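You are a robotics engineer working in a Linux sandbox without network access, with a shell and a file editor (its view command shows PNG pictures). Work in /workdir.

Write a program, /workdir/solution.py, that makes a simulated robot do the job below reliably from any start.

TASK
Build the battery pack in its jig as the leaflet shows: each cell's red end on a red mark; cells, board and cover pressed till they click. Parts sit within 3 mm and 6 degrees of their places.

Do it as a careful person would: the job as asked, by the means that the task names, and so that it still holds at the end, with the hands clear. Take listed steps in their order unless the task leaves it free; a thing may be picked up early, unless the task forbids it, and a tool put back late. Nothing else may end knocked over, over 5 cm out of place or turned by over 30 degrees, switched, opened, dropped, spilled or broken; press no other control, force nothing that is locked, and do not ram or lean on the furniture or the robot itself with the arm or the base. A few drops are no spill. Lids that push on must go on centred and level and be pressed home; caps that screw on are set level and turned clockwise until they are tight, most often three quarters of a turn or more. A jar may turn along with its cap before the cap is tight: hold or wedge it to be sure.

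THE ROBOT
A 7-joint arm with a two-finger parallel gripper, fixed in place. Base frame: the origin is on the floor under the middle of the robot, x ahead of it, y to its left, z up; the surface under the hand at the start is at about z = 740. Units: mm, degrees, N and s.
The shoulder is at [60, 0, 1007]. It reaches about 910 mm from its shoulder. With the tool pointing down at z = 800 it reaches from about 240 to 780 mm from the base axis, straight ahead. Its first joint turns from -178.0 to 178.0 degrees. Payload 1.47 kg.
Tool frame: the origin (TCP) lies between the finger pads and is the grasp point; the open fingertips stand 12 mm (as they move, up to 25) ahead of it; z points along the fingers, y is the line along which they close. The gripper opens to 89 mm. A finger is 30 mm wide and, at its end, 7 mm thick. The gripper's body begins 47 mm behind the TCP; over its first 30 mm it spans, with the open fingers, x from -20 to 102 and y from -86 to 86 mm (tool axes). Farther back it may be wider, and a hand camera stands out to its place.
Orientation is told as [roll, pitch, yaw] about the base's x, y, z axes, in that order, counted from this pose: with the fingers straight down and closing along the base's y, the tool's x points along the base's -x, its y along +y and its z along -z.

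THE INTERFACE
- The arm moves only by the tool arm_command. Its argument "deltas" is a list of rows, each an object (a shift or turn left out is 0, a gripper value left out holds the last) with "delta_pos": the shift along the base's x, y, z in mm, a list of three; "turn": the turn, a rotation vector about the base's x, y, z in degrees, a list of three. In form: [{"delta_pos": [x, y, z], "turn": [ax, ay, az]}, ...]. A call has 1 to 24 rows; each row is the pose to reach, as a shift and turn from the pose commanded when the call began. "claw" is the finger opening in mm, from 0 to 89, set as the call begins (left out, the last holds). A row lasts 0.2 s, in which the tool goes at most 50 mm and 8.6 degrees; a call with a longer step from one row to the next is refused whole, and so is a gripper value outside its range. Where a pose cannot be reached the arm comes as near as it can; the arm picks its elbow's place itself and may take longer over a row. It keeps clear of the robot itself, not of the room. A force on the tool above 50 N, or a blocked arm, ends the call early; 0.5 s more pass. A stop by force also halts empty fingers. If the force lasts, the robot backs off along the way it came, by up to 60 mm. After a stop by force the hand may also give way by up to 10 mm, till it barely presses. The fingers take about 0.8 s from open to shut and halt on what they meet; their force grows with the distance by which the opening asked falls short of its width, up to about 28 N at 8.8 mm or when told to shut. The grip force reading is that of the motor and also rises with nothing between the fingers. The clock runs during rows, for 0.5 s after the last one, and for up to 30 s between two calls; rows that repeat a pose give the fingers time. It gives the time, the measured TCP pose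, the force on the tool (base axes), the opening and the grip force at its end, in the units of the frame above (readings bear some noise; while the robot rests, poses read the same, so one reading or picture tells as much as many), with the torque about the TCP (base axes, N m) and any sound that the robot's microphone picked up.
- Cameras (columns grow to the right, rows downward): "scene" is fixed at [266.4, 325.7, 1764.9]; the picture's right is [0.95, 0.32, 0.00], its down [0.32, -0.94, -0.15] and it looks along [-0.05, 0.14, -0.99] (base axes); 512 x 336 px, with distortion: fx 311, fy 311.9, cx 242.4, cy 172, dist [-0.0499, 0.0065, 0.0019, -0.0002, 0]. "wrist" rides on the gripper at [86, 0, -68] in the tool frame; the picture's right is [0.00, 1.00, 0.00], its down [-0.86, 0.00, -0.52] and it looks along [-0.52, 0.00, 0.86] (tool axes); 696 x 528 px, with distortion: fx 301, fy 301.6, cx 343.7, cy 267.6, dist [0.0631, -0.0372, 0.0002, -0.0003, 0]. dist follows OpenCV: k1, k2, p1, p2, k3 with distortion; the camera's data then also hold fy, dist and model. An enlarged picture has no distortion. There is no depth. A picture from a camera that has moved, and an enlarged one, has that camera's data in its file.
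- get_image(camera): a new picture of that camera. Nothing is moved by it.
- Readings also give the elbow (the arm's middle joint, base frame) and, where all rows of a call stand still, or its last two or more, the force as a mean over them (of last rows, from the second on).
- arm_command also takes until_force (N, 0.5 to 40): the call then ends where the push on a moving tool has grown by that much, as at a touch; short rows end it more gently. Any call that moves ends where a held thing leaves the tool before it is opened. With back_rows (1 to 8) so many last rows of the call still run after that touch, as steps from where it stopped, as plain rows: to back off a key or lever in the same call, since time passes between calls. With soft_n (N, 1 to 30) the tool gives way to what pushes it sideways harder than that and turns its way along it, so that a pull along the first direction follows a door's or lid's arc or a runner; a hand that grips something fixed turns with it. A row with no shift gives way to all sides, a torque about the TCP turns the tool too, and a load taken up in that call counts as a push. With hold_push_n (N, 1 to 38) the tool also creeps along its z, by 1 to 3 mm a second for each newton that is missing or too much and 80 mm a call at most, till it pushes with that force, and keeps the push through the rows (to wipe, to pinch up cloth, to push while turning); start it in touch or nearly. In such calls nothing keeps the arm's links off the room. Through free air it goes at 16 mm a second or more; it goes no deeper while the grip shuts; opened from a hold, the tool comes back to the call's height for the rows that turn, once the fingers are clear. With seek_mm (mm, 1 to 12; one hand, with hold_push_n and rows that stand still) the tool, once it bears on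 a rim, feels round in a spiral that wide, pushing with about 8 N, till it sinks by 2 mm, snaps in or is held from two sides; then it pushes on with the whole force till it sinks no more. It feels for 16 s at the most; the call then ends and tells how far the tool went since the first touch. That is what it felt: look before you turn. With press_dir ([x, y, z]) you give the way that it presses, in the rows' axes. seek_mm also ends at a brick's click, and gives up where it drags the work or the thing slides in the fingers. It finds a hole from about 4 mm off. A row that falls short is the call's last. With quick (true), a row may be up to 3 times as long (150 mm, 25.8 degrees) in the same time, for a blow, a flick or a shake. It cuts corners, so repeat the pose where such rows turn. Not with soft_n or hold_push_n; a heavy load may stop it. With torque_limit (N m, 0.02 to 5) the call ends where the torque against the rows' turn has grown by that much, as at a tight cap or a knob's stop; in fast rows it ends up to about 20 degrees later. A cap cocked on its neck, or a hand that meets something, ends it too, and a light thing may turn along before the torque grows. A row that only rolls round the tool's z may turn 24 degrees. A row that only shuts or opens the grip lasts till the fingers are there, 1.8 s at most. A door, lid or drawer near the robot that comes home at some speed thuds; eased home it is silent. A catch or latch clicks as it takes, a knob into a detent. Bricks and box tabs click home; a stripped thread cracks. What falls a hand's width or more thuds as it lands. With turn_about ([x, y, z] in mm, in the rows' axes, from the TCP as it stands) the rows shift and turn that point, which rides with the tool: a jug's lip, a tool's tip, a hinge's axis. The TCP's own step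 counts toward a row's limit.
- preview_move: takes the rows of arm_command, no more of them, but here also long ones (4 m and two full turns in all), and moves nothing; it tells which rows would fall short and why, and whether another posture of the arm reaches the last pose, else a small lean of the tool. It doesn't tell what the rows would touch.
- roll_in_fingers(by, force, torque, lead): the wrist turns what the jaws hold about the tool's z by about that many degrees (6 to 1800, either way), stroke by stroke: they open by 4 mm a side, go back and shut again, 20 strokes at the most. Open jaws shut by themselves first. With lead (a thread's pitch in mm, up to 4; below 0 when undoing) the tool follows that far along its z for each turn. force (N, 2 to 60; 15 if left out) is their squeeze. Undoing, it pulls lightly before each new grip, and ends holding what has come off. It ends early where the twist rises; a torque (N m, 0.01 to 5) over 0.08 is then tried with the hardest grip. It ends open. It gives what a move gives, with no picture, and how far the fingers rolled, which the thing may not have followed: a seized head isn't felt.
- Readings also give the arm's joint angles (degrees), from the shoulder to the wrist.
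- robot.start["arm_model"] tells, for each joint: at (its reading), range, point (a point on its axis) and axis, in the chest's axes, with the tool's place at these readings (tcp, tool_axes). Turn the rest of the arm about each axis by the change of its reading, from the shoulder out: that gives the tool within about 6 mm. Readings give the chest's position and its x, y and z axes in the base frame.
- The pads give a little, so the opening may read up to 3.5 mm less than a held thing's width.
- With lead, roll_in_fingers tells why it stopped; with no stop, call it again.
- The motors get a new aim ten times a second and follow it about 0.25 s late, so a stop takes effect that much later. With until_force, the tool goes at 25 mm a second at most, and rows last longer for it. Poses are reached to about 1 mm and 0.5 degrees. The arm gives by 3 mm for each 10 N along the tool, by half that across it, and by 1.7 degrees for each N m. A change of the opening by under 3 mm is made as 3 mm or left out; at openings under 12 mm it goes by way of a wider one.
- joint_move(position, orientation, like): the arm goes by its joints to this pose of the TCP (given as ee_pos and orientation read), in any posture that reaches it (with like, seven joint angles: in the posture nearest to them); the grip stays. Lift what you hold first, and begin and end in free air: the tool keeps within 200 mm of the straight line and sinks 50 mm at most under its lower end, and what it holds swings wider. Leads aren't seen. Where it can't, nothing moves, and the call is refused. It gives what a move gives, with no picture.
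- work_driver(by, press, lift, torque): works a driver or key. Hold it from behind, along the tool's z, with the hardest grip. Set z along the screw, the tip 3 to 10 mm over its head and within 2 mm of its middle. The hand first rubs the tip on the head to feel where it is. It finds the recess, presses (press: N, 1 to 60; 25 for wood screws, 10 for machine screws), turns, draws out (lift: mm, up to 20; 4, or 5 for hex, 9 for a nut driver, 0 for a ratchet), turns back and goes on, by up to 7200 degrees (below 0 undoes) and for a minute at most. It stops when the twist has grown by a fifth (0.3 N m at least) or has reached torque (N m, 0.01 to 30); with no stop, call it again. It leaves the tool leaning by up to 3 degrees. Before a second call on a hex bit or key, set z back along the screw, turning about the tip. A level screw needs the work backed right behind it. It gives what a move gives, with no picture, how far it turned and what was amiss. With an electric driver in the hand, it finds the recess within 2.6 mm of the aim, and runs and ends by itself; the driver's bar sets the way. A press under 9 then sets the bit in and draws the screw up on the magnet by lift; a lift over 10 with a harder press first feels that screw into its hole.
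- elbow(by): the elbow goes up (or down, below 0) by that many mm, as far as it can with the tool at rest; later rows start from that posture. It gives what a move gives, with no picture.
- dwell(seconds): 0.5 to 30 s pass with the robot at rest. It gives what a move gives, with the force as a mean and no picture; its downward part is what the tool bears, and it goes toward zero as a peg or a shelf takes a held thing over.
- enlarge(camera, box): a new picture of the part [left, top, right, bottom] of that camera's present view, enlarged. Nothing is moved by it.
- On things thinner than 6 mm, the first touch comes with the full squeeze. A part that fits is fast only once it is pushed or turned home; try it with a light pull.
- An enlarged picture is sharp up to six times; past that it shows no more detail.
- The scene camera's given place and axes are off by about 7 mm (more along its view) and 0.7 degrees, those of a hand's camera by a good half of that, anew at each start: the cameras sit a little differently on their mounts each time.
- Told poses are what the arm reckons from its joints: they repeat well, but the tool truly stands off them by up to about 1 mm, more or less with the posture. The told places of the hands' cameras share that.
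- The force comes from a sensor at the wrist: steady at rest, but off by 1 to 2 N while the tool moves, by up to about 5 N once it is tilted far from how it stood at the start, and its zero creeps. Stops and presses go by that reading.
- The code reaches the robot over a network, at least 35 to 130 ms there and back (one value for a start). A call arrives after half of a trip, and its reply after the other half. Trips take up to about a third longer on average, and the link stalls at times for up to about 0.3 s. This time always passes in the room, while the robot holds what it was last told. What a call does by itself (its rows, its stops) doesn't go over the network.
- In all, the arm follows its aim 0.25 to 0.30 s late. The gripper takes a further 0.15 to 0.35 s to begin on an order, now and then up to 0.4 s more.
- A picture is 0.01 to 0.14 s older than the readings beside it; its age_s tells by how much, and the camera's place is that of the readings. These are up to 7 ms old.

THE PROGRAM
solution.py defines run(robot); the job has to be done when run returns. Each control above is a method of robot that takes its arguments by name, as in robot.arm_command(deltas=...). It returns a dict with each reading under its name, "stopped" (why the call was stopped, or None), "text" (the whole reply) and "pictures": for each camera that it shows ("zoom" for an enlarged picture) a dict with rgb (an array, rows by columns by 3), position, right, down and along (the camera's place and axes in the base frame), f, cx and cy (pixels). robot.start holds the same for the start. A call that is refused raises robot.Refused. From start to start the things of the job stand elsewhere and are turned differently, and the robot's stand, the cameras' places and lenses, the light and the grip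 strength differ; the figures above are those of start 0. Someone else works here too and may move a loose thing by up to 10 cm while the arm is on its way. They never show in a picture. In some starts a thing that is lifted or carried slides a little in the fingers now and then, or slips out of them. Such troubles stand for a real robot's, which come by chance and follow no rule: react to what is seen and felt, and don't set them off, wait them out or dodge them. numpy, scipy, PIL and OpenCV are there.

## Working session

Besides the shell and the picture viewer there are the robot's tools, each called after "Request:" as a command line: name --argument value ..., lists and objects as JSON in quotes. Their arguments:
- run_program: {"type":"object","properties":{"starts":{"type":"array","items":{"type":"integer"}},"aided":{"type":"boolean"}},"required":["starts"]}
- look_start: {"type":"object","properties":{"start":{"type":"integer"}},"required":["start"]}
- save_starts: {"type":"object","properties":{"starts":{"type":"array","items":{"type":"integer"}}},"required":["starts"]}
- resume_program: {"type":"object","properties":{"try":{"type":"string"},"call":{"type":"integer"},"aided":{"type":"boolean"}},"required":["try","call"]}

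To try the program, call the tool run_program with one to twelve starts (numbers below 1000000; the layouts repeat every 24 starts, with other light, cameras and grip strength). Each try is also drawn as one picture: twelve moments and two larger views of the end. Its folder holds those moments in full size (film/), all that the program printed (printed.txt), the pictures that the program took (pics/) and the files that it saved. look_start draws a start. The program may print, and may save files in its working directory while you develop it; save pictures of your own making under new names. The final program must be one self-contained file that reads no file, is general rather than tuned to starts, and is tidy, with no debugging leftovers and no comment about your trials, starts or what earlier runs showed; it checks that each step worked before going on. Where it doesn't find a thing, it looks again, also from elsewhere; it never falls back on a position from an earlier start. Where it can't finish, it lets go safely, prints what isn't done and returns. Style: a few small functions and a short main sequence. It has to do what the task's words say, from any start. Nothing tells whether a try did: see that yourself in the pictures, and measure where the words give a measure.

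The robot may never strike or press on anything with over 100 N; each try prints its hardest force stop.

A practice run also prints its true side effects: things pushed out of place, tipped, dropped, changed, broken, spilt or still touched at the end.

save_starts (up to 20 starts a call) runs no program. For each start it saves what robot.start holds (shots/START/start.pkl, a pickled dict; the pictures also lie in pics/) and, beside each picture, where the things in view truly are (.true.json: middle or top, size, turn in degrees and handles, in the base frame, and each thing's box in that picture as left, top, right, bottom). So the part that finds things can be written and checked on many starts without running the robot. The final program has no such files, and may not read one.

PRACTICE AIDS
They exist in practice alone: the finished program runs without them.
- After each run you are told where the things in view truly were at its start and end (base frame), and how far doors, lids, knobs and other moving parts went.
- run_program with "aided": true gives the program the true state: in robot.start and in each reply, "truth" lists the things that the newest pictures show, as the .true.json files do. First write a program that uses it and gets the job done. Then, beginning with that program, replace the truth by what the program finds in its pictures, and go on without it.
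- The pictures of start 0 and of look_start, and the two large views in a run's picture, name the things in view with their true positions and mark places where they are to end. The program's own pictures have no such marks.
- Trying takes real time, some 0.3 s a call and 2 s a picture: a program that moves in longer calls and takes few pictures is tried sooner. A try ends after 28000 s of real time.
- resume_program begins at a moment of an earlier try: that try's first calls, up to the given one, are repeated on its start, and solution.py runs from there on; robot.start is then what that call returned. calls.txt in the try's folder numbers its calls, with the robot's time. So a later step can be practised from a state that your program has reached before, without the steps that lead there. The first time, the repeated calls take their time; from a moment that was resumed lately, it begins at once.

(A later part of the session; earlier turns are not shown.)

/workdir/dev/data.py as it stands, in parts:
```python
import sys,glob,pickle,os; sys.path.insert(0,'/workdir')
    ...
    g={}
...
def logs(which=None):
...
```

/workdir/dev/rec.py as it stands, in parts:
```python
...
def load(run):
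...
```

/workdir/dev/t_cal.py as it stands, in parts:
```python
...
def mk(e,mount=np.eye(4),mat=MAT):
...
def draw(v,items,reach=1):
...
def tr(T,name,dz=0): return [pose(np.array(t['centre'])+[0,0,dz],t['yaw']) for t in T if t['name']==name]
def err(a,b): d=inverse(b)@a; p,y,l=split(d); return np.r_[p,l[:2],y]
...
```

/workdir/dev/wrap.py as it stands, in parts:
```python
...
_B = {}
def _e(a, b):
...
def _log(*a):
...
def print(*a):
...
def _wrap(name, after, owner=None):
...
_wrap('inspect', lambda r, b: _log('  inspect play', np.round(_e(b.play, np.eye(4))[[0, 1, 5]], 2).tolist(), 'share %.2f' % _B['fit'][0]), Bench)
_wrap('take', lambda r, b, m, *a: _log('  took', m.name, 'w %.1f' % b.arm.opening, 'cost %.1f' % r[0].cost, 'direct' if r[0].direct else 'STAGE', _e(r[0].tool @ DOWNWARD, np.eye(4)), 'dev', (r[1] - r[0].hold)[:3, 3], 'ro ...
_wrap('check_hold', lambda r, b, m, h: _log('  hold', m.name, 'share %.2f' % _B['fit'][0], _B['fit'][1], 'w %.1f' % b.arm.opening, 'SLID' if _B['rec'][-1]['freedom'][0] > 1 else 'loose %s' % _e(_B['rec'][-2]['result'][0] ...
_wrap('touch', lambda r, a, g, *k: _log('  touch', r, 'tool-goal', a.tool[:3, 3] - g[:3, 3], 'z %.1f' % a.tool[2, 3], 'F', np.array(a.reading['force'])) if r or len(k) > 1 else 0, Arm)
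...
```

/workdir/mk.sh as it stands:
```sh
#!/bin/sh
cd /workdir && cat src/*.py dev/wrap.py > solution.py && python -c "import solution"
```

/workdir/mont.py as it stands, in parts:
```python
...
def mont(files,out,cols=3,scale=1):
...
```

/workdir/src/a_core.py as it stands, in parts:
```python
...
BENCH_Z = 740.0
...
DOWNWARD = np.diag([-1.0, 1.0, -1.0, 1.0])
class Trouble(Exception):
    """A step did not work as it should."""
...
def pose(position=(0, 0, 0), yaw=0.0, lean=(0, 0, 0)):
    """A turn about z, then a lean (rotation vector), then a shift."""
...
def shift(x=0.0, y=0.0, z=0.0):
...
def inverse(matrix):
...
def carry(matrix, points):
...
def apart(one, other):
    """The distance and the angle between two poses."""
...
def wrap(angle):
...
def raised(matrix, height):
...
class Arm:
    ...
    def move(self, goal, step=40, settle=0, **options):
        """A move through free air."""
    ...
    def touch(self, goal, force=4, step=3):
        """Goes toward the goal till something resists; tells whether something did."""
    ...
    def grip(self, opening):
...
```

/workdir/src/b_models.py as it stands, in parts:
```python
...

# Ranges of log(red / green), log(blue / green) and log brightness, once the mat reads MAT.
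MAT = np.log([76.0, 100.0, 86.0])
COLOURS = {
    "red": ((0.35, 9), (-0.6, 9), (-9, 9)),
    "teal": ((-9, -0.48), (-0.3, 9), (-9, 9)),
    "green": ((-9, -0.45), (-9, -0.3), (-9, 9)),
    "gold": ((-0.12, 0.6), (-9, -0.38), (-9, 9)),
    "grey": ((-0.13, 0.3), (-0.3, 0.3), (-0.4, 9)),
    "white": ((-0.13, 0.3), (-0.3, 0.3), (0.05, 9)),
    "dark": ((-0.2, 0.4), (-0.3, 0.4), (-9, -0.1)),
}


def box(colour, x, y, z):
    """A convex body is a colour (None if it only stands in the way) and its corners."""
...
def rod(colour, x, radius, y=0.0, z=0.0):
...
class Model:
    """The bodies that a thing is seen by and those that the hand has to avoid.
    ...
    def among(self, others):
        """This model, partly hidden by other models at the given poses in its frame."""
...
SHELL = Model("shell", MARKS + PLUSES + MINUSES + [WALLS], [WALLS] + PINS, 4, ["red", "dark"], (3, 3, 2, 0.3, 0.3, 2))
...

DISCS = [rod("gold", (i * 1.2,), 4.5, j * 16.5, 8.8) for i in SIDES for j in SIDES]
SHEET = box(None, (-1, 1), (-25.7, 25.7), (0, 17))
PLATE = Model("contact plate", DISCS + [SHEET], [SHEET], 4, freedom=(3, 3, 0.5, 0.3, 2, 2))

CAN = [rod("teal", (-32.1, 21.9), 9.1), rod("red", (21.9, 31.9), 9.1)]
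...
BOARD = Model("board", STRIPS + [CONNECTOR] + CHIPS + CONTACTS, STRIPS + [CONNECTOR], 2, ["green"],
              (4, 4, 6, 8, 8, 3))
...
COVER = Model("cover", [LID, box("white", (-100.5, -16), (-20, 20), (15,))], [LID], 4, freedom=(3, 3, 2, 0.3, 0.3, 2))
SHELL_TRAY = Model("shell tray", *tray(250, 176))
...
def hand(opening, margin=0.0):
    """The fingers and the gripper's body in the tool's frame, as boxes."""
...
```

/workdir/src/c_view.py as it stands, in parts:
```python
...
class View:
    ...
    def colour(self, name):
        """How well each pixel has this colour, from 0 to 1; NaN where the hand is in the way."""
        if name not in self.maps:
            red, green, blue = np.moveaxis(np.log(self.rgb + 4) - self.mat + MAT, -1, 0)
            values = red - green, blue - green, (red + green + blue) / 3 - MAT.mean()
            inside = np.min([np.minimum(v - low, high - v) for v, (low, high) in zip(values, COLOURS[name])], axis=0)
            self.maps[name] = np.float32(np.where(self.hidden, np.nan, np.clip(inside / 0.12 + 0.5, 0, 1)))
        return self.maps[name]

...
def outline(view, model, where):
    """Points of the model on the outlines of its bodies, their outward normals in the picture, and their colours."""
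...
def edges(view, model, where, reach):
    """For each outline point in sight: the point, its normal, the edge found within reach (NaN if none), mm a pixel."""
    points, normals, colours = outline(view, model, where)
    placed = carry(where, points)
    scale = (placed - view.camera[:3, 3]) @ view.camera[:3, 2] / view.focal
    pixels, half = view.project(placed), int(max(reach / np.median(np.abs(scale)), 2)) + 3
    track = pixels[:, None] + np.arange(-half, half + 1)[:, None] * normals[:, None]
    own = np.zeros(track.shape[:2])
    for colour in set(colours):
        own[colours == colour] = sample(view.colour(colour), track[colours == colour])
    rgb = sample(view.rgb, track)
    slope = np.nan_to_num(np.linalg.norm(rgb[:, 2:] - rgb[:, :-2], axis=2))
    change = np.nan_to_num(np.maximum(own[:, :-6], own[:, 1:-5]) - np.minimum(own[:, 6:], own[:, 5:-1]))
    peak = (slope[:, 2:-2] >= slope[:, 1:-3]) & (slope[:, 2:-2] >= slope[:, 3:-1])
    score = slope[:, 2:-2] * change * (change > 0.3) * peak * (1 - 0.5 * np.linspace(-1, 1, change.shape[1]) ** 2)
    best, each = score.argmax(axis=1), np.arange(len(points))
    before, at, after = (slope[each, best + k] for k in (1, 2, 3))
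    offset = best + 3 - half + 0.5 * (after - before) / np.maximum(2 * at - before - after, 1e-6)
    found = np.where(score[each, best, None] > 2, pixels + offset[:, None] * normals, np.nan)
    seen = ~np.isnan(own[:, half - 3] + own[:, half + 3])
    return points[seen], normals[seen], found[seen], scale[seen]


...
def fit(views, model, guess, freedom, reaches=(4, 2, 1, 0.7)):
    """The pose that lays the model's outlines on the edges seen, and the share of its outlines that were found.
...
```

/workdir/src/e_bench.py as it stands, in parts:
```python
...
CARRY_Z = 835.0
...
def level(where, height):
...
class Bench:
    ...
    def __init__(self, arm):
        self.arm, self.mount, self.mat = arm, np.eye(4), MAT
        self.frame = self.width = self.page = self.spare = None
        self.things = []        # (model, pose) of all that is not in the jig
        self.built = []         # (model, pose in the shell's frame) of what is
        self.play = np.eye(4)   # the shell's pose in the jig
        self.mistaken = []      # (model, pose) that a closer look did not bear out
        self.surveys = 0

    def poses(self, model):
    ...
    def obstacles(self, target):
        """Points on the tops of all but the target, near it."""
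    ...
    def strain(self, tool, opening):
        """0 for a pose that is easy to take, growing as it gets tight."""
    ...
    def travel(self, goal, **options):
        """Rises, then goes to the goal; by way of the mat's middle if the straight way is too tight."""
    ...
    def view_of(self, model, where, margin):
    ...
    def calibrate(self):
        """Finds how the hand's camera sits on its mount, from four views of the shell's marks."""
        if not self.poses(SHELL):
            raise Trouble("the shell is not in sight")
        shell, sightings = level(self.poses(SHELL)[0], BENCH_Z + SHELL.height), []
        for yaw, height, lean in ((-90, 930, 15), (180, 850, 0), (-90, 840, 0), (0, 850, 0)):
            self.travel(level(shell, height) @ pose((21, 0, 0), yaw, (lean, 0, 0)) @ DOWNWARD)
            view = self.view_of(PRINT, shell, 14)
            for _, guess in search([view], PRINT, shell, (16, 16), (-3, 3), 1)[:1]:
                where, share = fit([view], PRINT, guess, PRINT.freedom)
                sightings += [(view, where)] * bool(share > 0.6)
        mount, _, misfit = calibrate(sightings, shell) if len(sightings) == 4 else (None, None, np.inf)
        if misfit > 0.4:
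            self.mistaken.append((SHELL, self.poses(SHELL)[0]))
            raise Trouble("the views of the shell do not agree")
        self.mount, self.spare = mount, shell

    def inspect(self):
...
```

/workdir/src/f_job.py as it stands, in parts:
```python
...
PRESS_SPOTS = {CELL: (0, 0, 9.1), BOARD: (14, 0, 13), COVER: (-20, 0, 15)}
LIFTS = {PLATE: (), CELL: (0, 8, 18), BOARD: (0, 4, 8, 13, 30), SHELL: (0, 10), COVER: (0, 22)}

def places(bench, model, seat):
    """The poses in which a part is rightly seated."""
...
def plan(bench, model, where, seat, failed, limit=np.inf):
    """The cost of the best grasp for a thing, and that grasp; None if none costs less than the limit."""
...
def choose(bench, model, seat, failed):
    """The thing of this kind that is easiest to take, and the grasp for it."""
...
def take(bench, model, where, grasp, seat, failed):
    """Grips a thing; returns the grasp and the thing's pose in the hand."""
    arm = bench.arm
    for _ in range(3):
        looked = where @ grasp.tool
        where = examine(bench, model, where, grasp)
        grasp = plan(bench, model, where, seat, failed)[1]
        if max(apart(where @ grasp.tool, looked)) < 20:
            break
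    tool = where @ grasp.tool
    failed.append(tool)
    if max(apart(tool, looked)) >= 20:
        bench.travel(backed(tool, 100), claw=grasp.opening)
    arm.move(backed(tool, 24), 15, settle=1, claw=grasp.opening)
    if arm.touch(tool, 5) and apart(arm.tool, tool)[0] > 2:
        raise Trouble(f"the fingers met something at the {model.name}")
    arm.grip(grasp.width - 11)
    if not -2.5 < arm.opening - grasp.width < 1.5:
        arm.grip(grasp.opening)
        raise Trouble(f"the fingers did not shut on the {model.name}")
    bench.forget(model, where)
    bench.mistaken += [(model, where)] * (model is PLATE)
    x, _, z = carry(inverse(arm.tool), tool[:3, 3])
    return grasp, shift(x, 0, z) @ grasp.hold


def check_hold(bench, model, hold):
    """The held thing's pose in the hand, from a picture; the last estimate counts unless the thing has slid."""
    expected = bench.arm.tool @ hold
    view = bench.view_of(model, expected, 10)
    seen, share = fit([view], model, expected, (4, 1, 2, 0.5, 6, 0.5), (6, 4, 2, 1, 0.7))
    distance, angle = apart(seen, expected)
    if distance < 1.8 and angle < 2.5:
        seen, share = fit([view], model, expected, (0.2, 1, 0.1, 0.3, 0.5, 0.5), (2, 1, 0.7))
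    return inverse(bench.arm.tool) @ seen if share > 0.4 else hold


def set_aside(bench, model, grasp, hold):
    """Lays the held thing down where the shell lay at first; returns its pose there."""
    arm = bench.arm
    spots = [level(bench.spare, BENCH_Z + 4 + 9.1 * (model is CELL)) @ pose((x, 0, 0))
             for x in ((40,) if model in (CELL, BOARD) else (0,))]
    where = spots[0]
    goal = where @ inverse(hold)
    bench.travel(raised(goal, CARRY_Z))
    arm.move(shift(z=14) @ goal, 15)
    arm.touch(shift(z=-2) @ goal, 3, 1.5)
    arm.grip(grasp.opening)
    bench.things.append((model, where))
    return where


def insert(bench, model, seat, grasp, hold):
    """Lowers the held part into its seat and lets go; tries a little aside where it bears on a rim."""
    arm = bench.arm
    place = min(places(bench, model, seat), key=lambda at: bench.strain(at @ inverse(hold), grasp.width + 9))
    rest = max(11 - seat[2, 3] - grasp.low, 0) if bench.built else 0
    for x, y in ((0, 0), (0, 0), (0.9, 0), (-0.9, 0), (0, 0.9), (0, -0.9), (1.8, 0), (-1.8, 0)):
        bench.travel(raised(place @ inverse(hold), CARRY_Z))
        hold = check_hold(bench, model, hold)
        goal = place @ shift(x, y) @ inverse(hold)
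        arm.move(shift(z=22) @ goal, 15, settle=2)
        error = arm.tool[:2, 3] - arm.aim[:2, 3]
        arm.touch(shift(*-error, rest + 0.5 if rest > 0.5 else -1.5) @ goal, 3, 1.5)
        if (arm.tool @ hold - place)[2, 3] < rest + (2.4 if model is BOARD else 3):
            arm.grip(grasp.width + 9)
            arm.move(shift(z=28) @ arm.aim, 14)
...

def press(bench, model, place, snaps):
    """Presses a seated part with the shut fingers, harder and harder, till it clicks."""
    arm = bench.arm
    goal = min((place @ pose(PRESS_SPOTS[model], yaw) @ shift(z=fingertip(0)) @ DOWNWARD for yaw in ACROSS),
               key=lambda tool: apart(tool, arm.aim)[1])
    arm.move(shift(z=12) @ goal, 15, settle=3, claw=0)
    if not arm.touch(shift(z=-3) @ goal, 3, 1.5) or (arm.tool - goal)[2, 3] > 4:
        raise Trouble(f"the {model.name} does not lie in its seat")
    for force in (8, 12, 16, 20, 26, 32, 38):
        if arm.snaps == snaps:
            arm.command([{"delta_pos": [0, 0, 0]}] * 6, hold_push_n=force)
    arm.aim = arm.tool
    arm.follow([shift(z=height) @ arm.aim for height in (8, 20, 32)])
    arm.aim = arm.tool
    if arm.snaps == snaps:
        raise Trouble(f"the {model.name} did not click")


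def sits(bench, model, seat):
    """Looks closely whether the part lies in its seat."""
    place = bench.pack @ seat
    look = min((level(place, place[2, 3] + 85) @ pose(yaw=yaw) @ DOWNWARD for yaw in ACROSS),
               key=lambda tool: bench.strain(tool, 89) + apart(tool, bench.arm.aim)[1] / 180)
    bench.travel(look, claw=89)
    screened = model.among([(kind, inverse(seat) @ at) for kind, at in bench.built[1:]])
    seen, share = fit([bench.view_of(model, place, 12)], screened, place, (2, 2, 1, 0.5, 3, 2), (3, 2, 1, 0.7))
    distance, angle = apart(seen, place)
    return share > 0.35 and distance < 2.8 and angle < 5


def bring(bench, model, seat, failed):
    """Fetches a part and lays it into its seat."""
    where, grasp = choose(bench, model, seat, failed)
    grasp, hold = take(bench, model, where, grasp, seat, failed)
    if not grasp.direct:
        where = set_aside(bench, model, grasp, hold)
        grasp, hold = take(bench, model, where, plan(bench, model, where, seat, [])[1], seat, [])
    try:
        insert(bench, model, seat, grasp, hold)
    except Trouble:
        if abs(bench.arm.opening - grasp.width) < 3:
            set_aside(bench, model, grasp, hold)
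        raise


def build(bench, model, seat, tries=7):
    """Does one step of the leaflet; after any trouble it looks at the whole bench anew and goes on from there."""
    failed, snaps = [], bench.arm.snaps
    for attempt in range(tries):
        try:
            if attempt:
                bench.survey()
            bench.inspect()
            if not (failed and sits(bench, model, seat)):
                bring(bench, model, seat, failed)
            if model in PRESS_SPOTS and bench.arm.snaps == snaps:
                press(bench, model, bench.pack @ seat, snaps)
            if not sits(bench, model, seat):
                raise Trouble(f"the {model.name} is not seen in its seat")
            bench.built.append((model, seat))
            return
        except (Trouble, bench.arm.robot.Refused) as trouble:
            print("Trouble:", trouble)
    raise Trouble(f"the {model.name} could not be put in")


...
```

```bash
cd /workdir/dev && python - <<'E'
from data import *
for s,L,T,b,w in logs([24,25]):
    for k,v in L.items(): print(k,v[1]['ee_pos'],v[1]['orientation'])
E
head -5 ../runs/020_start0/calls.txt | cut -c1-300
```

```text
wide [198.3, 519.8, 1120.9] [-0.2, 10.2, -90.1]
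over [198.3, 519.8, 1120.9] [-0.2, 10.2, -90.1]
back [209.9, 607.8, 1090.0] [-0.2, 22.1, -90.1]
cal0 [51.6, 459.2, 930.0] [0.1, 15.0, -89.2]
cal1 [51.0, 459.2, 850.3] [0.2, 0.2, -179.0]
cal2 [51.4, 459.7, 839.8] [0.1, 0.1, -88.9]
cal3 [51.4, 459.5, 850.0] [0.1, 0.0, 1.1]
cover [31.8, 370.6, 879.8] [0.1, 0.0, 1.0]
jig [75.3, 595.1, 900.1] [-0.1, 0.1, 0.0]
ptray [303.0, 624.2, 870.1] [0.0, -0.2, 2.1]
plate0 [286.9, 630.5, 810.0] [-0.1, -0.2, 2.1]
plate-1 [379.1, 589.2, 810.6] [0.1, 0.0, 1.8]
cell0 [206.2, 538.7, 849.9] [0.1, -0.2, 1.1]
cell1 [355.1, 377.9, 850.1] [0.1, 0.2, 0.2]
cell2 [207.9, 322.4, 850.1] [0.2, 0.0, -70.0]
cell3 [367.7, 501.7, 849.3] [-0.2, -0.2, 13.8]
cell4 [247.1, 439.2, 850.4] [0.1, -0.1, -63.2]
cell5 [377.6, 590.6, 850.3] [0.0, 0.1, -1.1]
board [413.7, 458.5, 850.1] [0.0, 0.2, -46.0]
wide [443.8, -41.8, 1120.2] [-0.2, 10.2, -180.0]
over [443.8, -41.8, 1120.2] [-0.2, 10.2, -180.0]
back [552.0, -52.4, 1090.2] [-0.3, 21.9, 180.0]
cal0 [430.6, 86.3, 930.5] [-0.1, 15.1, -178.1]
cal1 [430.9, 85.7, 850.0] [0.2, 0.0, 91.7]
cal2 [430.6, 85.8, 839.7] [0.1, 0.1, -178.1]
cal3 [430.3, 86.3, 850.3] [0.0, 0.1, -88.0]
cover [342.1, 103.9, 879.8] [0.0, 0.1, -88.0]
jig [574.2, 141.5, 899.9] [-0.1, -0.1, -99.0]
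ptray [586.6, -110.7, 869.6] [-0.1, 0.0, -89.9]
plate0 [588.4, -93.0, 810.5] [-0.1, -0.1, -89.9]
plate-1 [587.6, -219.3, 810.4] [-0.1, -0.1, -89.9]
cell0 [310.3, -253.8, 849.8] [0.0, 0.2, -111.0]
cell1 [388.3, -254.0, 849.8] [-0.1, -0.2, -135.8]
cell2 [379.6, -104.8, 850.7] [0.1, 0.1, -90.2]
cell3 [379.7, -205.4, 849.8] [0.1, 0.1, -90.2]
cell4 [431.6, -104.6, 850.0] [0.1, 0.1, -90.2]
cell5 [270.1, -31.0, 849.6] [0.1, 0.1, -90.2]
board [601.9, -253.5, 849.8] [0.1, -0.1, -85.8]
1 2.8 s arm_command
2 5.7 s arm_command
3 7.1 s arm_command
4 8.5 s arm_command
5 10.7 s arm_command
```

```bash
cd /workdir && python - <<'E'
s=open('src/b_models.py').read()
s=s.replace("# Ranges of log(red / green), log(blue / green) and log brightness, once the mat reads MAT.","# Ranges of log(red / green), log(blue / green), log brightness (once the mat reads MAT) and local contrast.")
s=s.replace('''    "dark": ((-0.2, 0.4), (-0.3, 0.4), (-9, -0.1)),
''','''    "dark": ((-0.2, 0.4), (-0.3, 0.4), (-9, -0.1)),
    "shiny": ((-0.2, 0.35), (-0.5, 0.3), (-0.6, 9), (0.03, 9)),
''')
s=s.replace('DISCS + [SHEET], [SHEET]','DISCS + [SHEET, box("shiny", (-1, 1), (-25.7, 25.7), (17,))], [SHEET]')
s=s.replace('''PLATE = Model("contact plate", DISCS + [SHEET, box("shiny", (-1, 1), (-25.7, 25.7), (17,))], [SHEET], 4, freedom=(3, 3, 0.5, 0.3, 2, 2))''','''RIDGE = box("shiny", (-1, 1), (-25.7, 25.7), (17,))
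PLATE = Model("contact plate", DISCS + [SHEET, RIDGE], [SHEET], 4, ["gold"], (3, 3, 0.5, 0.3, 2, 2))''')
open('src/b_models.py','w').write(s)
s=open('src/c_view.py').read()
s=s.replace('''            values = red - green, blue - green, (red + green + blue) / 3 - MAT.mean()
''','''            light = (red + green + blue) / 3 - MAT.mean()
            values = red - green, blue - green, light, light - cv2.blur(light, (31, 31))
''')
open('src/c_view.py','w').write(s)
E
cd dev && python - <<'E'
from rec import *
ims=[]
for run in('019','018'):
    rec,view,frame,width=load(run)
    for r in rec:
        if r['name']=='contact plate' and r['by'] in('sits','check_hold','locate','<listcomp>') and r['freedom'][0]>1 and (r['by']!='check_hold' or r['n']<110):
            vs=[view(v) for v in r['views']]
            w,sh=fit(vs,PLATE,r['guess'],r['freedom'],r['reaches'])
            print(run,r['n'],r['by'],'%.2f -> %.2f'%(r['result'][1],sh),err(r['result'][0],r['guess']),err(w,r['guess']))
            if run=='019' and r['n'] in(64,83,152,70,57,220): ims+=[tag(draw(vs[-1],[(PLATE,w)]),r['n'])]
mont(ims,'/workdir/pics/a.png',3,.9)
E
```

```text
019 51 locate 0.73 -> 0.56 [-0.53  0.4   0.01  0.01 -0.09 -0.1 ] [-0.68  0.38  0.1   0.01  0.64 -0.15]
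019 57 check_hold 1.00 -> 0.84 [-0.39 -0.52 -0.14  0.04  0.59 -0.02] [-0.54 -0.52 -0.13  0.05  1.85 -0.02]
019 64 sits 1.00 -> 0.81 [-0.17 -0.23  0.19  0.   -0.27  0.04] [-0.3  -0.23  0.18  0.    1.01  0.05]
019 70 locate 0.81 -> 0.56 [-0.41  0.24  0.03  0.01 -0.12  0.05] [-0.46  0.23  0.06  0.    0.15  0.08]
019 76 check_hold 1.00 -> 0.92 [-0.55 -0.61 -0.19 -0.    0.82  0.02] [-0.8  -0.61 -0.13  0.    2.49  0.02]
019 83 sits 0.00 -> 0.27 [ 0.  0.  0.  0.  0. -0.] [ 0.19  0.36 -0.   -0.01  0.21  0.03]
019 91 sits 0.00 -> 0.36 [ 0.  0.  0.  0. -0.  0.] [ 0.27  0.07 -0.04 -0.    0.12 -0.  ]
019 95 locate 0.88 -> 0.56 [ 0.33  0.11  0.15  0.01 -0.02 -0.13] [ 0.35  0.11  0.13  0.   -0.16 -0.09]
019 101 check_hold 1.00 -> 0.83 [ 0.08 -0.42 -0.38  0.2   0.37 -0.1 ] [ 0.   -0.42 -0.37  0.19  0.88 -0.1 ]
019 106 check_hold 1.00 -> 0.90 [ 0.35 -0.04 -0.2   0.14  0.5  -0.09] [ 0.21 -0.04 -0.17  0.14  1.32 -0.08]
019 152 sits 0.33 -> 0.65 [ 0.16 -0.27 -0.07  0.02  0.85  0.59] [-0.29 -0.28 -0.02 -0.    2.24 -0.07]
019 157 locate 0.81 -> 0.59 [-0.12  0.71 -0.08  0.02  0.1  -0.03] [-0.23  0.7   0.04  0.04  0.35 -0.14]
019 215 sits 0.00 -> 0.37 [ 0.  0.  0. -0.  0. -0.] [ 0.32  0.27 -0.02 -0.    0.24 -0.07]
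019 220 locate 0.00 -> 0.10 [ 0.  0.  0.  0. -0.  0.] [-0.06 -0.86 -0.01  0.    0.02  0.01]
019 229 sits 0.74 -> 0.66 [-0.59 -0.55  0.03 -0.    2.71 -0.11] [-0.4  -0.41  0.14  0.02  0.1  -0.05]
019 231 sits 0.74 -> 0.63 [-0.44  0.21 -0.08  0.    2.52  0.28] [-0.3  -0.56 -0.01  0.02  0.31 -0.05]
019 237 locate 0.00 -> 0.10 [ 0.  0.  0.  0. -0. -0.] [-3.76  0.01 -0.07  0.   -0.52 -0.14]
019 248 locate 0.00 -> 0.10 [-0.  0.  0. -0.  0.  0.] [-5.12  0.   -0.12  0.   -0.65 -0.05]
019 259 locate 0.00 -> 0.22 [ 0. -0.  0. -0.  0. -0.] [-2.16  0.    0.05  0.02 -0.36 -0.29]
019 270 locate 0.00 -> 0.10 [-0.  0.  0. -0. -0. -0.] [-4.2   0.   -0.07  0.   -0.58 -0.03]
019 281 locate 0.00 -> 0.10 [ 0.  0.  0.  0.  0. -0.] [-4.2  -0.86 -0.09  0.   -0.58 -0.12]
019 292 locate 0.00 -> 0.10 [ 0.  0.  0. -0.  0.  0.] [-5.51  0.03 -0.13  0.   -0.7  -0.3 ]
019 303 locate 0.00 -> 0.23 [0. 0. 0. 0. 0. 0.] [-1.53  0.46 -0.16  0.01 -0.21 -0.28]
018 48 locate 0.99 -> 0.72 [-0.13  0.56 -0.    0.   -0.07 -0.  ] [-0.26  0.57  0.08  0.01  0.76 -0.05]
018 54 check_hold 1.00 -> 0.90 [-0.21 -0.2  -0.69  0.07  0.35 -0.02] [-0.67 -0.17 -0.53  0.05  3.07 -0.02]
018 64 locate 0.82 -> 0.58 [-0.31  0.64 -0.01  0.01 -0.08 -0.04] [-0.37  0.63  0.03  0.    0.23 -0.03]
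018 70 check_hold 1.00 -> 0.77 [-0.62 -0.25 -0.07  0.09  0.61 -0.04] [-1.93 -0.11  0.99  0.08  1.53 -0.07]
018 86 locate 0.35 -> 0.42 [ 0.87 -0.03 -0.03  0.    0.62  0.04] [ 0.92 -0.02  0.06  0.    0.56  0.02]
018 97 locate 0.00 -> 0.23 [ 0.  0.  0. -0.  0. -0.] [ 0.48 -0.29  0.03 -0.    0.09  0.08]
018 108 locate 0.00 -> 0.10 [ 0.  0.  0.  0. -0.  0.] [ 0.18  0.   -0.   -0.    0.05 -0.  ]
018 119 locate 0.00 -> 0.10 [ 0.  0.  0.  0.  0. -0.] [ 1.25  0.   -0.01  0.    0.19  0.03]
018 130 locate 0.35 -> 0.42 [ 0.66  0.16 -0.02  0.    0.69 -0.05] [ 0.68  0.19 -0.2  -0.   -0.11  0.04]
```

```bash
cd /workdir && python - <<'E'
s=open('src/b_models.py').read()
s=s.replace('''RIDGE = box("shiny", (-1, 1), (-25.7, 25.7), (17,))
PLATE = Model("contact plate", DISCS + [SHEET, RIDGE], [SHEET], 4, ["gold"], (3, 3, 0.5, 0.3, 2, 2))''','''PLATE = Model("contact plate", DISCS + [SHEET], [SHEET], 4, freedom=(3, 3, 0.5, 0.3, 2, 2))
RIDGE = Model("top of a plate", [box("shiny", (-1, 1), (-25.7, 25.7), (17,))])''')
s=s.replace('DISCS = [rod("gold"','DISCS = [rod("brass"')
s=s.replace('''    "grey":''','''    "brass": ((-0.12, 9), (-9, -0.52)),
    "grey":''')
open('src/b_models.py','w').write(s)
E
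cd dev && python - <<'E'
from rec import *
CAL=pickle.load(open('/workdir/dev/cal.pkl','rb'))
for th in(-.38,-.45,-.52,-.6):
    COLOURS['brass']=((-0.12, 9), (-9, th)); out=[]
    for s,L,T,b,w in logs():
        mat,mount,S,_,_=CAL[s]; pl=sorted(tr(T,'contact plate',-8.7),key=lambda t:carry(inverse(b),t[:3,3])[0])
        for key,t in(('plate0',pl[0]),('plate-1',pl[-1])):
            out.append(fit([mk(L[key],mount,mat)],PLATE,raised(t,744),PLATE.freedom,(5,3,2,1,.7))[1])
    print(th,np.percentile(out,[0,10,50]),end=' | ')
    rec,view,frame,width=load('019')
    for r in rec:
        if r['name']=='contact plate' and r['by'] in('sits','locate','<listcomp>') and r['n']<240:
            vs=[view(v) for v in r['views']]
            print(r['by'][0],'%.2f'%fit(vs,PLATE,r['guess'],r['freedom'],r['reaches'])[1],end=' ')
    print()
for r in rec:
    if r['name']=='contact plate' and r['by']=='sits':
        vs=[view(v) for v in r['views']]
        for g in(r['guess'],r['guess']@shift(-20),r['guess']@shift(15)):
            w,sh=fit(vs,RIDGE,g,(2,2,.1,.1,.1,2),r['reaches']); print('%.2f'%sh,err(w,g)[[0,1,5]],end=' | ')
        print()
E
```

```text
-0.38 [0.72 0.83 0.92] | l 0.73 s 1.00 l 0.81 s 1.00 s 1.00 l 0.88 s 0.33 l 0.81 s 1.00 l 0.00 s 0.74 s 0.74 l 0.00 
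-0.45 [0.72 0.83 0.92] | l 0.73 s 1.00 l 0.80 s 1.00 s 1.00 l 0.88 s 0.44 l 0.81 s 1.00 l 0.00 s 0.71 s 0.74 l 0.00 
-0.52 [0.72 0.82 0.92] | l 0.72 s 1.00 l 0.80 s 1.00 s 1.00 l 0.88 s 0.43 l 0.81 s 1.00 l 0.00 s 0.69 s 0.71 l 0.00 
-0.6 [0.39 0.81 0.89] | l 0.61 s 0.97 l 0.73 s 1.00 s 1.00 l 0.86 s 0.22 l 0.81 s 1.00 l 0.00 s 0.69 s 0.67 l 0.00 
0.52 [ 0.14 -0.23  0.02] | 0.00 [ 0. -0.  0.] | 0.00 [0. 0. 0.] | 
0.85 [0.49 0.35 0.69] | 0.00 [ 0.  0. -0.] | 0.00 [ 0.  0. -0.] | 
0.87 [ 0.51  0.02 -0.64] | 0.00 [0. 0. 0.] | 0.00 [0. 0. 0.] | 
0.98 [ 0.43 -0.17 -0.08] | 0.00 [0. 0. 0.] | 0.00 [-0.  0.  0.] | 
0.61 [ 0.37  0.26 -0.08] | 0.00 [ 0.  0. -0.] | 0.00 [ 0.  0. -0.] | 
0.83 [-0.47 -0.37  0.05] | 0.00 [0. 0. 0.] | 0.00 [-0.  0.  0.] | 
0.96 [-0.45 -0.03  0.59] | 0.00 [0. 0. 0.] | 0.00 [-0.  0.  0.] | 
```

```bash
cd /workdir && sed -i 's/"brass": ((-0.12, 9), (-9, -0.52))/"brass": ((-0.12, 9), (-9, -0.45))/' src/b_models.py && python - <<'E'
s=open('src/e_bench.py').read()
s=s.replace("self.frame = self.width = self.page = self.spare = None","self.frame = self.width = self.page = None")
s=s.replace("        self.mount, self.spare = mount, shell\n","        self.mount = mount\n")
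open('src/e_bench.py','w').write(s)
s=open('src/f_job.py').read()
a=s.index('def check_hold'); b=s.index('def press')
s=s[:a]+'''def check_hold(bench, model, hold):
    """The held thing's pose in the hand: as before, unless a picture shows that it has slid."""
    expected = bench.arm.tool @ hold
    seen, share = fit([bench.view_of(model, expected, 10)], model, expected, (4, 1, 2, 0.5, 6, 0.5), (6, 4, 2, 1, 0.7))
    distance, angle = apart(seen, expected)
    return inverse(bench.arm.tool) @ seen if share > 0.4 and (distance > 1.6 or angle > 2.5) else hold


def lower(bench, goal, depth):
    """Lowers the hand from over the goal till it touches something or is so far below the goal."""
    bench.arm.move(shift(z=22) @ goal, 15)
    bench.arm.touch(shift(z=-depth) @ goal, 3, 1.5)


def let_go(bench, grasp):
    bench.arm.grip(grasp.width + 9)
    bench.arm.move(shift(z=28) @ bench.arm.aim, 14)


def free_spot(bench, model, hold):
    """The pose on the shell's tray that leaves a thing farthest from all else and is easy to reach."""
    def crowding(where):
        points = carry(inverse(where), bench.obstacles(where))
        gaps = np.abs(points[points[:, 2] > 5, :2]) - np.abs(model.corners[:, :2]).max(axis=0)
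        return bench.strain(where @ inverse(hold), 72) - gaps.max(axis=1).min(initial=25)

    spots = [level(at, BENCH_Z + 4) @ pose((x, y, 0), yaw) for at in bench.poses(SHELL_TRAY)
             for x in ((0,) if model in (SHELL, COVER) else (0, 45, -45)) for y in (44, -44) for yaw in ACROSS]
    return min(spots, key=crowding) @ shift(z=-model.corners[:, 2].min()) if spots else None


def put_down(bench, model, where, grasp, hold):
    goal = where @ inverse(hold)
    bench.travel(raised(goal, CARRY_Z))
    lower(bench, goal, 2)
    let_go(bench, grasp)
    bench.things.append((model, where))


def insert(bench, model, seat, grasp, hold):
    """Lowers the held part into its seat and lets go; tries a little aside where it bears on a rim."""
    arm = bench.arm
    place = min(places(bench, model, seat), key=lambda at: bench.strain(at @ inverse(hold), grasp.width + 9))
    rest = max(11 - seat[2, 3] - grasp.low, 0) if bench.built else 0
    for x, y in ASIDE:
        bench.travel(raised(place @ inverse(hold), CARRY_Z))
        hold = check_hold(bench, model, hold)
        lower(bench, place @ shift(x, y) @ inverse(hold), -rest - 0.5 if rest > 0.5 else 1.5)
        if (arm.tool @ hold - place)[2, 3] < rest + (2.4 if model is BOARD else 3):
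            return let_go(bench, grasp)
    raise Trouble(f"the {model.name} does not go into its seat")


'''+s[b:]
a=s.index('def sits'); b=s.index('def build')
s=s[:a]+'''def sits(bench, model, seat):
    """Looks closely, from either end if need be, whether the part lies in its seat."""
    place = bench.pack @ seat
    shown = (RIDGE if model is PLATE else model).among([(kind, inverse(seat) @ at) for kind, at in bench.built[1:]])
    looks = [level(place, place[2, 3] + 85) @ pose(yaw=yaw) @ DOWNWARD for yaw in ACROSS]
    for look in sorted(looks, key=lambda tool: bench.strain(tool, 89) + apart(tool, bench.arm.aim)[1] / 180):
        bench.travel(look, claw=89)
        seen, share = fit([bench.view_of(model, place, 12)], shown, place, (2, 2, 0.5, 0.5, 2, 2), (3, 2, 1, 0.7))
        distance, angle = apart(seen, place)
        if share > 0.35 and distance < 2.8 and angle < 5:
            return True
    return False


def bring(bench, model, seat, failed):
    """Fetches a part and lays it into its seat; one that can only be had awkwardly is laid down and taken anew."""
    where, grasp = choose(bench, model, seat, failed)
    where, grasp, hold = take(bench, model, where, grasp, seat, failed)
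    spot = free_spot(bench, model, hold) if model is not PLATE else None
    if not grasp.direct and spot is not None:
        put_down(bench, model, spot, grasp, hold)
        where, grasp, hold = take(bench, model, spot, plan(bench, model, spot, seat, [])[1], seat, [])
    try:
        insert(bench, model, seat, grasp, hold)
    except Trouble:
        if abs(bench.arm.opening - grasp.width) < 3:
            put_down(bench, model, where if spot is None else spot, grasp, hold)
        raise
    bench.mistaken += [(model, where)] * (model is PLATE)


'''+s[b:]
s=s.replace("    bench.mistaken += [(model, where)] * (model is PLATE)\n    x, _, z","    x, _, z")
s=s.replace("    return grasp, shift(x, 0, z) @ grasp.hold","    return where, grasp, shift(x, 0, z) @ grasp.hold")
s=s.replace('"""Grips a thing; returns the grasp and the thing\'s pose in the hand."""','"""Grips a thing; returns where it lay, the grasp, and its pose in the hand."""')
s=s.replace("LIFTS = {","ASIDE = ((0, 0), (0, 0), (0.6, 0.4), (-0.6, -0.4), (0.6, -0.4), (-0.6, 0.4), (1.3, 0), (-1.3, 0), (0, 1), (0, -1))\nLIFTS = {")
open('src/f_job.py','w').write(s)
s=open('dev/wrap.py').read()
s=s.replace("""_wrap('take', lambda r, b, m, *a: _log(""","""_wrap('take', lambda r, b, m, *a: _took(r[1:], b, m))
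_took = (lambda r, b, m, *a: _log(""")
s=s.replace("""'SLID' if _B['rec'][-1]['freedom'][0] > 1 else 'loose %s' % _e(_B['rec'][-2]['result'][0], _B['rec'][-2]['guess']))""","""'SLID' if r is not h else '')""")
open('dev/wrap.py','w').write(s)
E
./mk.sh
```

```text
(no output)
```

Request:
run_program --starts '[0]'

```text
start 0: the program crashed; ended at 468 s after 312 calls; force stops 0; side effects: none; picture: runs/021_start0/film.png
truly, at the start (base frame, mm): battery jig middle [110.0, 595.0, 749.0], turned 0.0 degrees; battery shell middle [30.0, 459.0, 756.0], turned 1.0 degrees; contact plate middle [293.0, 648.0, 753.0], turned 2.0 degrees; protection board middle [468.0, 459.0, 746.0], turned -136.0 degrees; battery cover middle [32.0, 371.0, 751.0], turned 1.0 degrees; lithium cell middle [206.0, 539.0, 749.0], turned 1.0 degrees; lithium cell middle [355.0, 378.0, 753.0], turned 180.0 degrees; lithium cell middle [208.0, 322.0, 749.0], turned 20.0 degrees; lithium cell middle [368.0, 502.0, 753.0], turned 14.0 degrees; lithium cell middle [247.0, 439.0, 753.0], turned 117.0 degrees; lithium cell middle [474.0, 676.0, 749.0], turned -91.0 degrees; shell tray middle [31.0, 415.0, 743.0], turned 1.0 degrees; cell tray middle [305.0, 430.0, 747.0], turned 0.0 degrees
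truly, at the end (base frame, mm): battery jig middle [110.0, 595.0, 749.0], turned 0.0 degrees; battery shell middle [110.0, 595.0, 764.0], turned 0.0 degrees; contact plate middle [6.0, 595.0, 763.0], turned 0.0 degrees; contact plate middle [76.0, 596.0, 763.0], turned 0.0 degrees; contact plate middle [145.0, 594.0, 763.0], turned 0.0 degrees; contact plate middle [214.0, 594.0, 763.0], turned 0.0 degrees; protection board middle [468.0, 459.0, 746.0], turned -136.0 degrees; battery cover middle [32.0, 371.0, 751.0], turned 1.0 degrees; lithium cell middle [110.0, 579.0, 764.0], turned 0.0 degrees; lithium cell middle [41.0, 612.0, 764.0], turned 0.0 degrees; lithium cell middle [110.0, 612.0, 764.0], turned 0.0 degrees; lithium cell middle [179.0, 578.0, 764.0], turned 0.0 degrees; lithium cell middle [41.0, 579.0, 764.0], turned 0.0 degrees; lithium cell middle [179.0, 611.0, 764.0], turned 0.0 degrees; shell tray middle [31.0, 415.0, 743.0], turned 1.0 degrees; battery leaflet middle [157.0, 839.0, 873.0], turned -6.0 degrees
truly, parts that move: print key slides from 0 (shut) to 2 (open) mm: -0 at the start, -0 to -0 on the way, -0 at the end
  return _methods._mean(a, axis=axis, dtype=dtype,
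  ret = ret.dtype.type(ret / rcount)
Traceback (most recent call last):
  File "solution.py", line 1054, in run
    try: _run(robot)
         ~~~~^^^^^^^
  File "solution.py", line 986, in run
    build(bench, model, seat)
    ~~~~~^^^^^^^^^^^^^^^^^^^^
  File "solution.py", line 953, in build
    bench.inspect()
    ~~~~~~~~~~~~~^^
  File "solution.py", line 1028, in g
    r = f(*a, **k); after(r, *a, **k); return r
  File "solution.py", line 752, in inspect
    pack, share = fit([view], PRINT.among(self.built[1:]), self.pack, (1, 1, 0.05, 0.02, 0.02, 0.2), (1.5, 1, 0.7))
                  ~~~^^^^^^^^^^^^^^^^^^^^^^^^^^^^^^^^^^^^^^^^^^^^^^^^^^^^^^^^^^^^^^^^^^^^^^^^^^^^^^^^^^^^^^^^^^^^^^
  File "solution.py", line 1047, in fit
    r = _fit2(views, model, guess, freedom, reaches)
  File "solution.py", line 1024, in fit
    r = _fit(views, model, guess, freedom, reaches); _B['fit'] = (r[1], _e(r[0], guess)); return r
  File "solution.py", line 461, in fit
    matches = [(view, *edges(view, model, guess @ nudge(values), reach)) for view in views]
                       ~~~~~^^^^^^^^^^^^^^^^^^^^^^^^^^^^^^^^^^^^^^^^^^^
  File "solution.py", line 431, in edges
    pixels, half = view.project(placed), int(max(reach / np.median(np.abs(scale)), 2)) + 3
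                                         ~~~^^^^^^^^^^^^^^^^^^^^^^^^^^^^^^^^^^^^^^^^^^
ValueError: cannot convert float NaN to integer
```

```bash
cd /workdir && python - <<'E'
s=open('src/c_view.py').read()
s=s.replace('''    points, normals, colours = outline(view, model, where)
    placed''','''    points, normals, colours = outline(view, model, where)
    if not len(points):
        return points, normals, normals, np.zeros(0)
    placed''')
open('src/c_view.py','w').write(s)
E
./mk.sh; grep -v survey runs/021_start0/log.txt | cut -c1-170 | sed 's/   */ /g'
```

```text
 27 #17 mount [ 0.2 -2.5 -4.1 -0.4 0.1 0.3]
 40 #23 locate jig share 0.90 [-426.4 294.4 11.6 0. -0. -1.1] moved [ 0.6 -0.6 -0.2 0. -0. 0. ]
 40 #23 inspect play [0.0, 0.0, 0.0] share 0.90
 45 #27 locate shell share 0.92 [-507.7 159. 3.8 -0. -0. -0.3] moved [ 1.5 -0.9 0.5 0. 0.1 -0.1]
 51 #30 took shell w 57.4 cost 1.5 direct [ 0. 0. 25.5 0. 0. 0. ] dev [0.2 0. 0.4] room 62 stretch 384
 54 #33 hold shell share 0.90 [ 0.1 -0.8 0.5 0.1 0.2 -0.1] w 57.4 
 60 #35 touch True tool-goal [0.3 0.6 1.5] z 777.5 F [0.3 0.5 0.4]
 64 #40 sits True shell share 0.88 [ 0.3 -0.2 0.4 0. 0.2 -0.1]
 68 #42 inspect play [0.31, -0.03, -0.1] share 0.91
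 73 #46 locate contact plate share 0.83 [-241.7 346. 4.1 0. -0. 1.4] moved [-0.2 0.8 0. 0. -0.1 0. ]
 79 #49 took contact plate w 51.1 cost 1.2 direct [-1.2 0. 32.2 0. -8. 0. ] dev [-0.4 0. -0. ] room 44 stretch 600
 83 #52 hold contact plate share 1.00 [-0.7 -0.3 0.1 0. 0.7 -0. ] w 51.1 
 87 #54 touch False tool-goal [-0.2 0.2 0.1] z 787.5 F [0.4 0. 0.3]
 92 #59 sits True contact plate share 0.81 [ 0.2 -0. -0. -0. 0.2 0.5]
 95 #61 inspect play [0.2, -0.03, -0.1] share 0.91
 101 #65 locate contact plate share 0.89 [-199.7 346.9 4. 0. -0.2 1.4] moved [-0.3 0.8 -0. 0. -0.2 0.1]
 106 #68 took contact plate w 51.1 cost 1.2 direct [-1.2 0. 32.2 0. -8. 0. ] dev [0.1 0. 0.4] room 38 stretch 616
 110 #71 hold contact plate share 1.00 [-0.4 -0.4 0. 0.2 0.6 -0.2] w 51.1 
 114 #73 touch False tool-goal [ 0.2 -0.3 -0.3] z 788.0 F [0. 0. 0.4]
 119 #78 sits True contact plate share 0.80 [ 0.5 -0.1 0. -0. 0.3 0.1]
 123 #80 inspect play [0.26, -0.14, -0.09] share 0.91
 128 #84 locate contact plate share 0.82 [-157.6 348.3 4. 0. 0.1 1.3] moved [-0.2 1.2 0. 0. 0. -0. ]
 133 #87 took contact plate w 51.1 cost 2.4 direct [ -2.3 0. 33.6 0. -16. 0. ] dev [-0.2 0. 0.1] room 36 stretch 618
 137 #90 hold contact plate share 1.00 [-0.2 -0.9 -0.1 0.1 0.5 -0. ] w 51.1 
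 141 #92 touch False tool-goal [0.5 0.2 0.4] z 789.7 F [0. 0.4 0.3]
 146 #97 sits True contact plate share 0.83 [ 0.6 0.3 0. -0. 0.3 0.4]
 150 #99 inspect play [0.42, -0.21, -0.03] share 0.92
 155 #103 locate contact plate share 0.71 [-115.8 349.2 4.2 0. 0. 1. ] moved [-0.3 1.1 0.2 0. -0. -0.3]
 160 #106 took contact plate w 51.1 cost 3.9 direct [ -3.5 0. 34.6 0. -26. 0. ] dev [-0.3 0. 0. ] room 21 stretch 620
 164 #109 hold contact plate share 1.00 [-0.2 -0.6 -0.3 -0. 0.4 0. ] w 51.1 
 169 #111 touch True tool-goal [ 0.1 0.9 -0.1] z 790.1 F [0.5 1.6 0. ]
 174 #116 sits True contact plate share 0.70 [-0. 0.6 -0. -0. 0.1 -0. ]
 178 #118 inspect play [0.43, -0.22, -0.01] share 0.91
 183 #122 locate cell share 0.65 [-183.9 74.9 11.8 0. 0.4 179.1] moved [-0.8 -2.2 0.4 -0. 0.1 1.3]
 188 #125 took cell w 18.1 cost 0.0 direct [ 0. 0. 21.5 0. 0. 0. ] dev [-0.4 0. -0. ] room 65 stretch 404
 196 #129 hold cell share 0.85 [-0.5 -0.5 0.7 0. 0.4 -0.2] w 18.1 
 201 #131 touch False tool-goal [ 0.8 0. -0.2] z 788.4 F [ 0.3 0.6 -0.4]
 207 #135 touch True tool-goal [0. 0.9 3.3] z 797.1 F [0.6 0.1 1. ]
 209 #137 HEARD/STOP snap None [ 1.1 -2.5 11.5]
 214 #141 sits True cell share 0.62 [ 0. 0.3 0. -0. 0. 0. ]
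 218 #143 inspect play [0.41, -0.2, 0.01] share 0.91
 224 #147 locate cell share 0.92 [-332.2 20.3 9.8 -0.2 0.8 18.7] moved [ 1.6 -1.8 -2.9 -0. 0.2 1. ]
 229 #150 took cell w 18.5 cost 2.5 direct [-1.5 -3.7 23.1 8.9 -8. -0.6] dev [-0.5 0. -0.2] room 43 stretch 226
 233 #153 hold cell share 0.63 [ 0.3 -0.7 -0.2 -0. 0.3 -0.2] w 18.5 
 237 #155 touch False tool-goal [-0.3 0.2 0.2] z 790.2 F [ 0.7 -0.1 -0.2]
 241 #159 HEARD/STOP snap stopped in row 11: the force on the tool changed by as much as was asked; the commanded pose now lies on the row's line, as far along as the
 244 #159 touch True tool-goal [0. 0.4 3.6] z 797.2 F [ 0.1 -0.5 1.4]
 247 #163 sits True cell share 0.70 [ 0.5 0.8 0.1 0. -0.4 -0.5]
 251 #165 inspect play [0.56, -0.0, 0.06] share 0.90
 256 #169 locate cell share 0.96 [-60.7 371.7 8.5 0.2 -0. -92.1] moved [-2.1 2.4 -1.1 0. -0. -2. ]
 261 #172 took cell w 18.5 cost 6.9 direct [ 8.2 -4. 25. 8.5 23.1 1.8] dev [-0.3 0. 0.4] room 19 stretch 615
 266 #175 hold cell share 0.76 [-0.7 -0.5 0.5 0. 0.6 -0.1] w 18.5 
 271 #177 touch False tool-goal [-0. 0.6 -0.3] z 792.5 F [ 0.6 0.4 -0.3]
 278 #181 touch True tool-goal [-0. 0.2 3.3] z 797.0 F [0.2 0.4 0.8]
 279 #183 HEARD/STOP snap None [ 0.2 -2. 11. ]
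 284 #187 sits True cell share 0.53 [ 0.3 0.6 0.1 0. -0.3 -0.2]
 288 #189 inspect play [0.43, -0.26, 0.02] share 0.89
 293 #193 locate cell share 0.92 [-290.8 136.6 12.2 -0.5 -0.2 115.8] moved [-0.9 -2. 0.1 0. 1. -0.2]
 298 #198 locate cell share 0.62 [-291. 136.7 12.8 0.2 0.1 115.8] moved [ 0.2 0.1 0.7 0. -0.8 0. ]
 307 #204 locate cell share 0.71 [-290.7 135.7 14.5 -1.1 -0.5 116. ] moved [-1. 0.2 1.6 -0. 1.5 0.2]
 312 #207 took cell w 18.1 cost 3.8 direct [-9.5 -3.7 23.1 8.9 -8. -0.6] dev [-0.1 0. 0. ] room 50 stretch 411
 322 #211 hold cell share 0.51 [ 0.2 -0.6 -0.2 0. 0.7 -0. ] w 18.1 
 325 #213 touch True tool-goal [ 0.1 -0.3 14.1] z 804.4 F [0.5 0.1 0. ]
 327 #216 hold cell share 0.80 [ 0.3 -0.5 -0. 0. -0.5 -0.4] w 18.1 
 330 #218 touch True tool-goal [ 0.2 0.7 14.3] z 804.6 F [ 0.5 0.3 -0.4]
 332 #221 hold cell share 0.71 [ 0.1 -0.7 -0.1 0. -0.6 -0.3] w 18.1 
 335 #223 touch True tool-goal [-0.5 0.1 13.8] z 804.1 F [ 0.6 0.1 -0.3]
 337 #226 hold cell share 0.82 [ 0.4 -0.7 -0.1 0. -1.3 -0.3] w 18.1 
 341 #228 touch False tool-goal [-0.5 0.3 0.7] z 791.0 F [0.8 0.2 0.9]
 348 #232 touch True tool-goal [-0.3 0.2 3.3] z 796.9 F [0.5 0.5 0.4]
 352 #235 HEARD/STOP snap None [ 1. -6.6 15.5]
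 357 #239 sits True cell share 0.71 [ 0.6 0.9 0.1 0. -0. 0. ]
 361 #241 inspect play [0.4, 0.0, -0.02] share 0.90
 365 #245 locate cell share 0.65 [-331.1 238.1 9. -0. -0.3 -0.6] moved [ 1.1 -0.2 -1.5 -0. 1.6 0.2]
 370 #248 took cell w 65.1 cost 10.3 STAGE [ 0. -8.1 20.4 23. 0. -90. ] dev [-0.6 0. -0.5] room 49 stretch 390
 379 #252 touch True tool-goal [ 0.6 -0.4 1.7] z 772.9 F [ 0.3 -0.1 0.4]
 388 #259 locate cell share 0.76 [-508.9 158.9 12.5 -0. -1.2 0.1] moved [ 0.3 0.1 -0.6 0. -1.2 0.3]
 393 #262 took cell w 18.1 cost 0.0 direct [ 0. 0. 21.5 0. 0. 0. ] dev [-0.1 0. -0.3] room 63 stretch 383
 396 #265 hold cell share 0.87 [ 0.6 -0.4 0.6 0. 1.7 -0.2] w 18.1 
 400 #267 touch False tool-goal [ 0.3 0.2 -0. ] z 788.4 F [ 0.5 0.1 -0.2]
 404 #271 HEARD/STOP snap stopped in row 10: the force on the tool changed by as much as was asked; the commanded pose now lies on the row's line, as far along as the
 407 #271 touch True tool-goal [-0.1 0.3 3.4] z 797.3 F [-0.3 0.2 1.1]
 410 #275 sits True cell share 0.73 [ 0.2 0.6 0.1 0. -0.1 0.3]
 413 #277 inspect play [0.47, -0.11, -0.03] share 0.90
 418 #281 locate cell share 0.89 [-169.7 197.5 12.7 -0. 0.1 12.4] moved [ 0.7 1.7 2. 0. -1.4 0.4]
 424 #286 locate cell share 0.91 [-170.4 197.5 11. -0.2 0.8 12.6] moved [-0.6 0.1 -1.7 -0. 0.8 0.2]
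 431 #291 locate cell share 0.87 [-169.9 197.5 12.4 -0. 0.2 12.5] moved [ 0.5 -0. 1.3 -0. -0.7 -0.1]
 447 #297 took cell w 18.1 cost 4.0 direct [ -8.2 0. 25.3 0. -23. 0. ] dev [-0.1 0. 0.7] room 27 stretch 445
 450 #300 hold cell share 0.76 [ 0.4 -0.5 0.6 -0. -0.1 0.1] w 18.1 
 455 #302 touch False tool-goal [-0.1 0.6 0.2] z 793.3 F [ 0.3 -0.2 -0.5]
 459 #306 HEARD/STOP snap stopped in row 11: the force on the tool changed by as much as was asked; the commanded pose now lies on the row's line, as far along as the
 462 #306 touch True tool-goal [0.2 0.6 3.1] z 797.0 F [1. 0.4 0.9]
 465 #310 sits True cell share 0.78 [-0.1 0.3 0.1 0. 0.1 -0.1]
```

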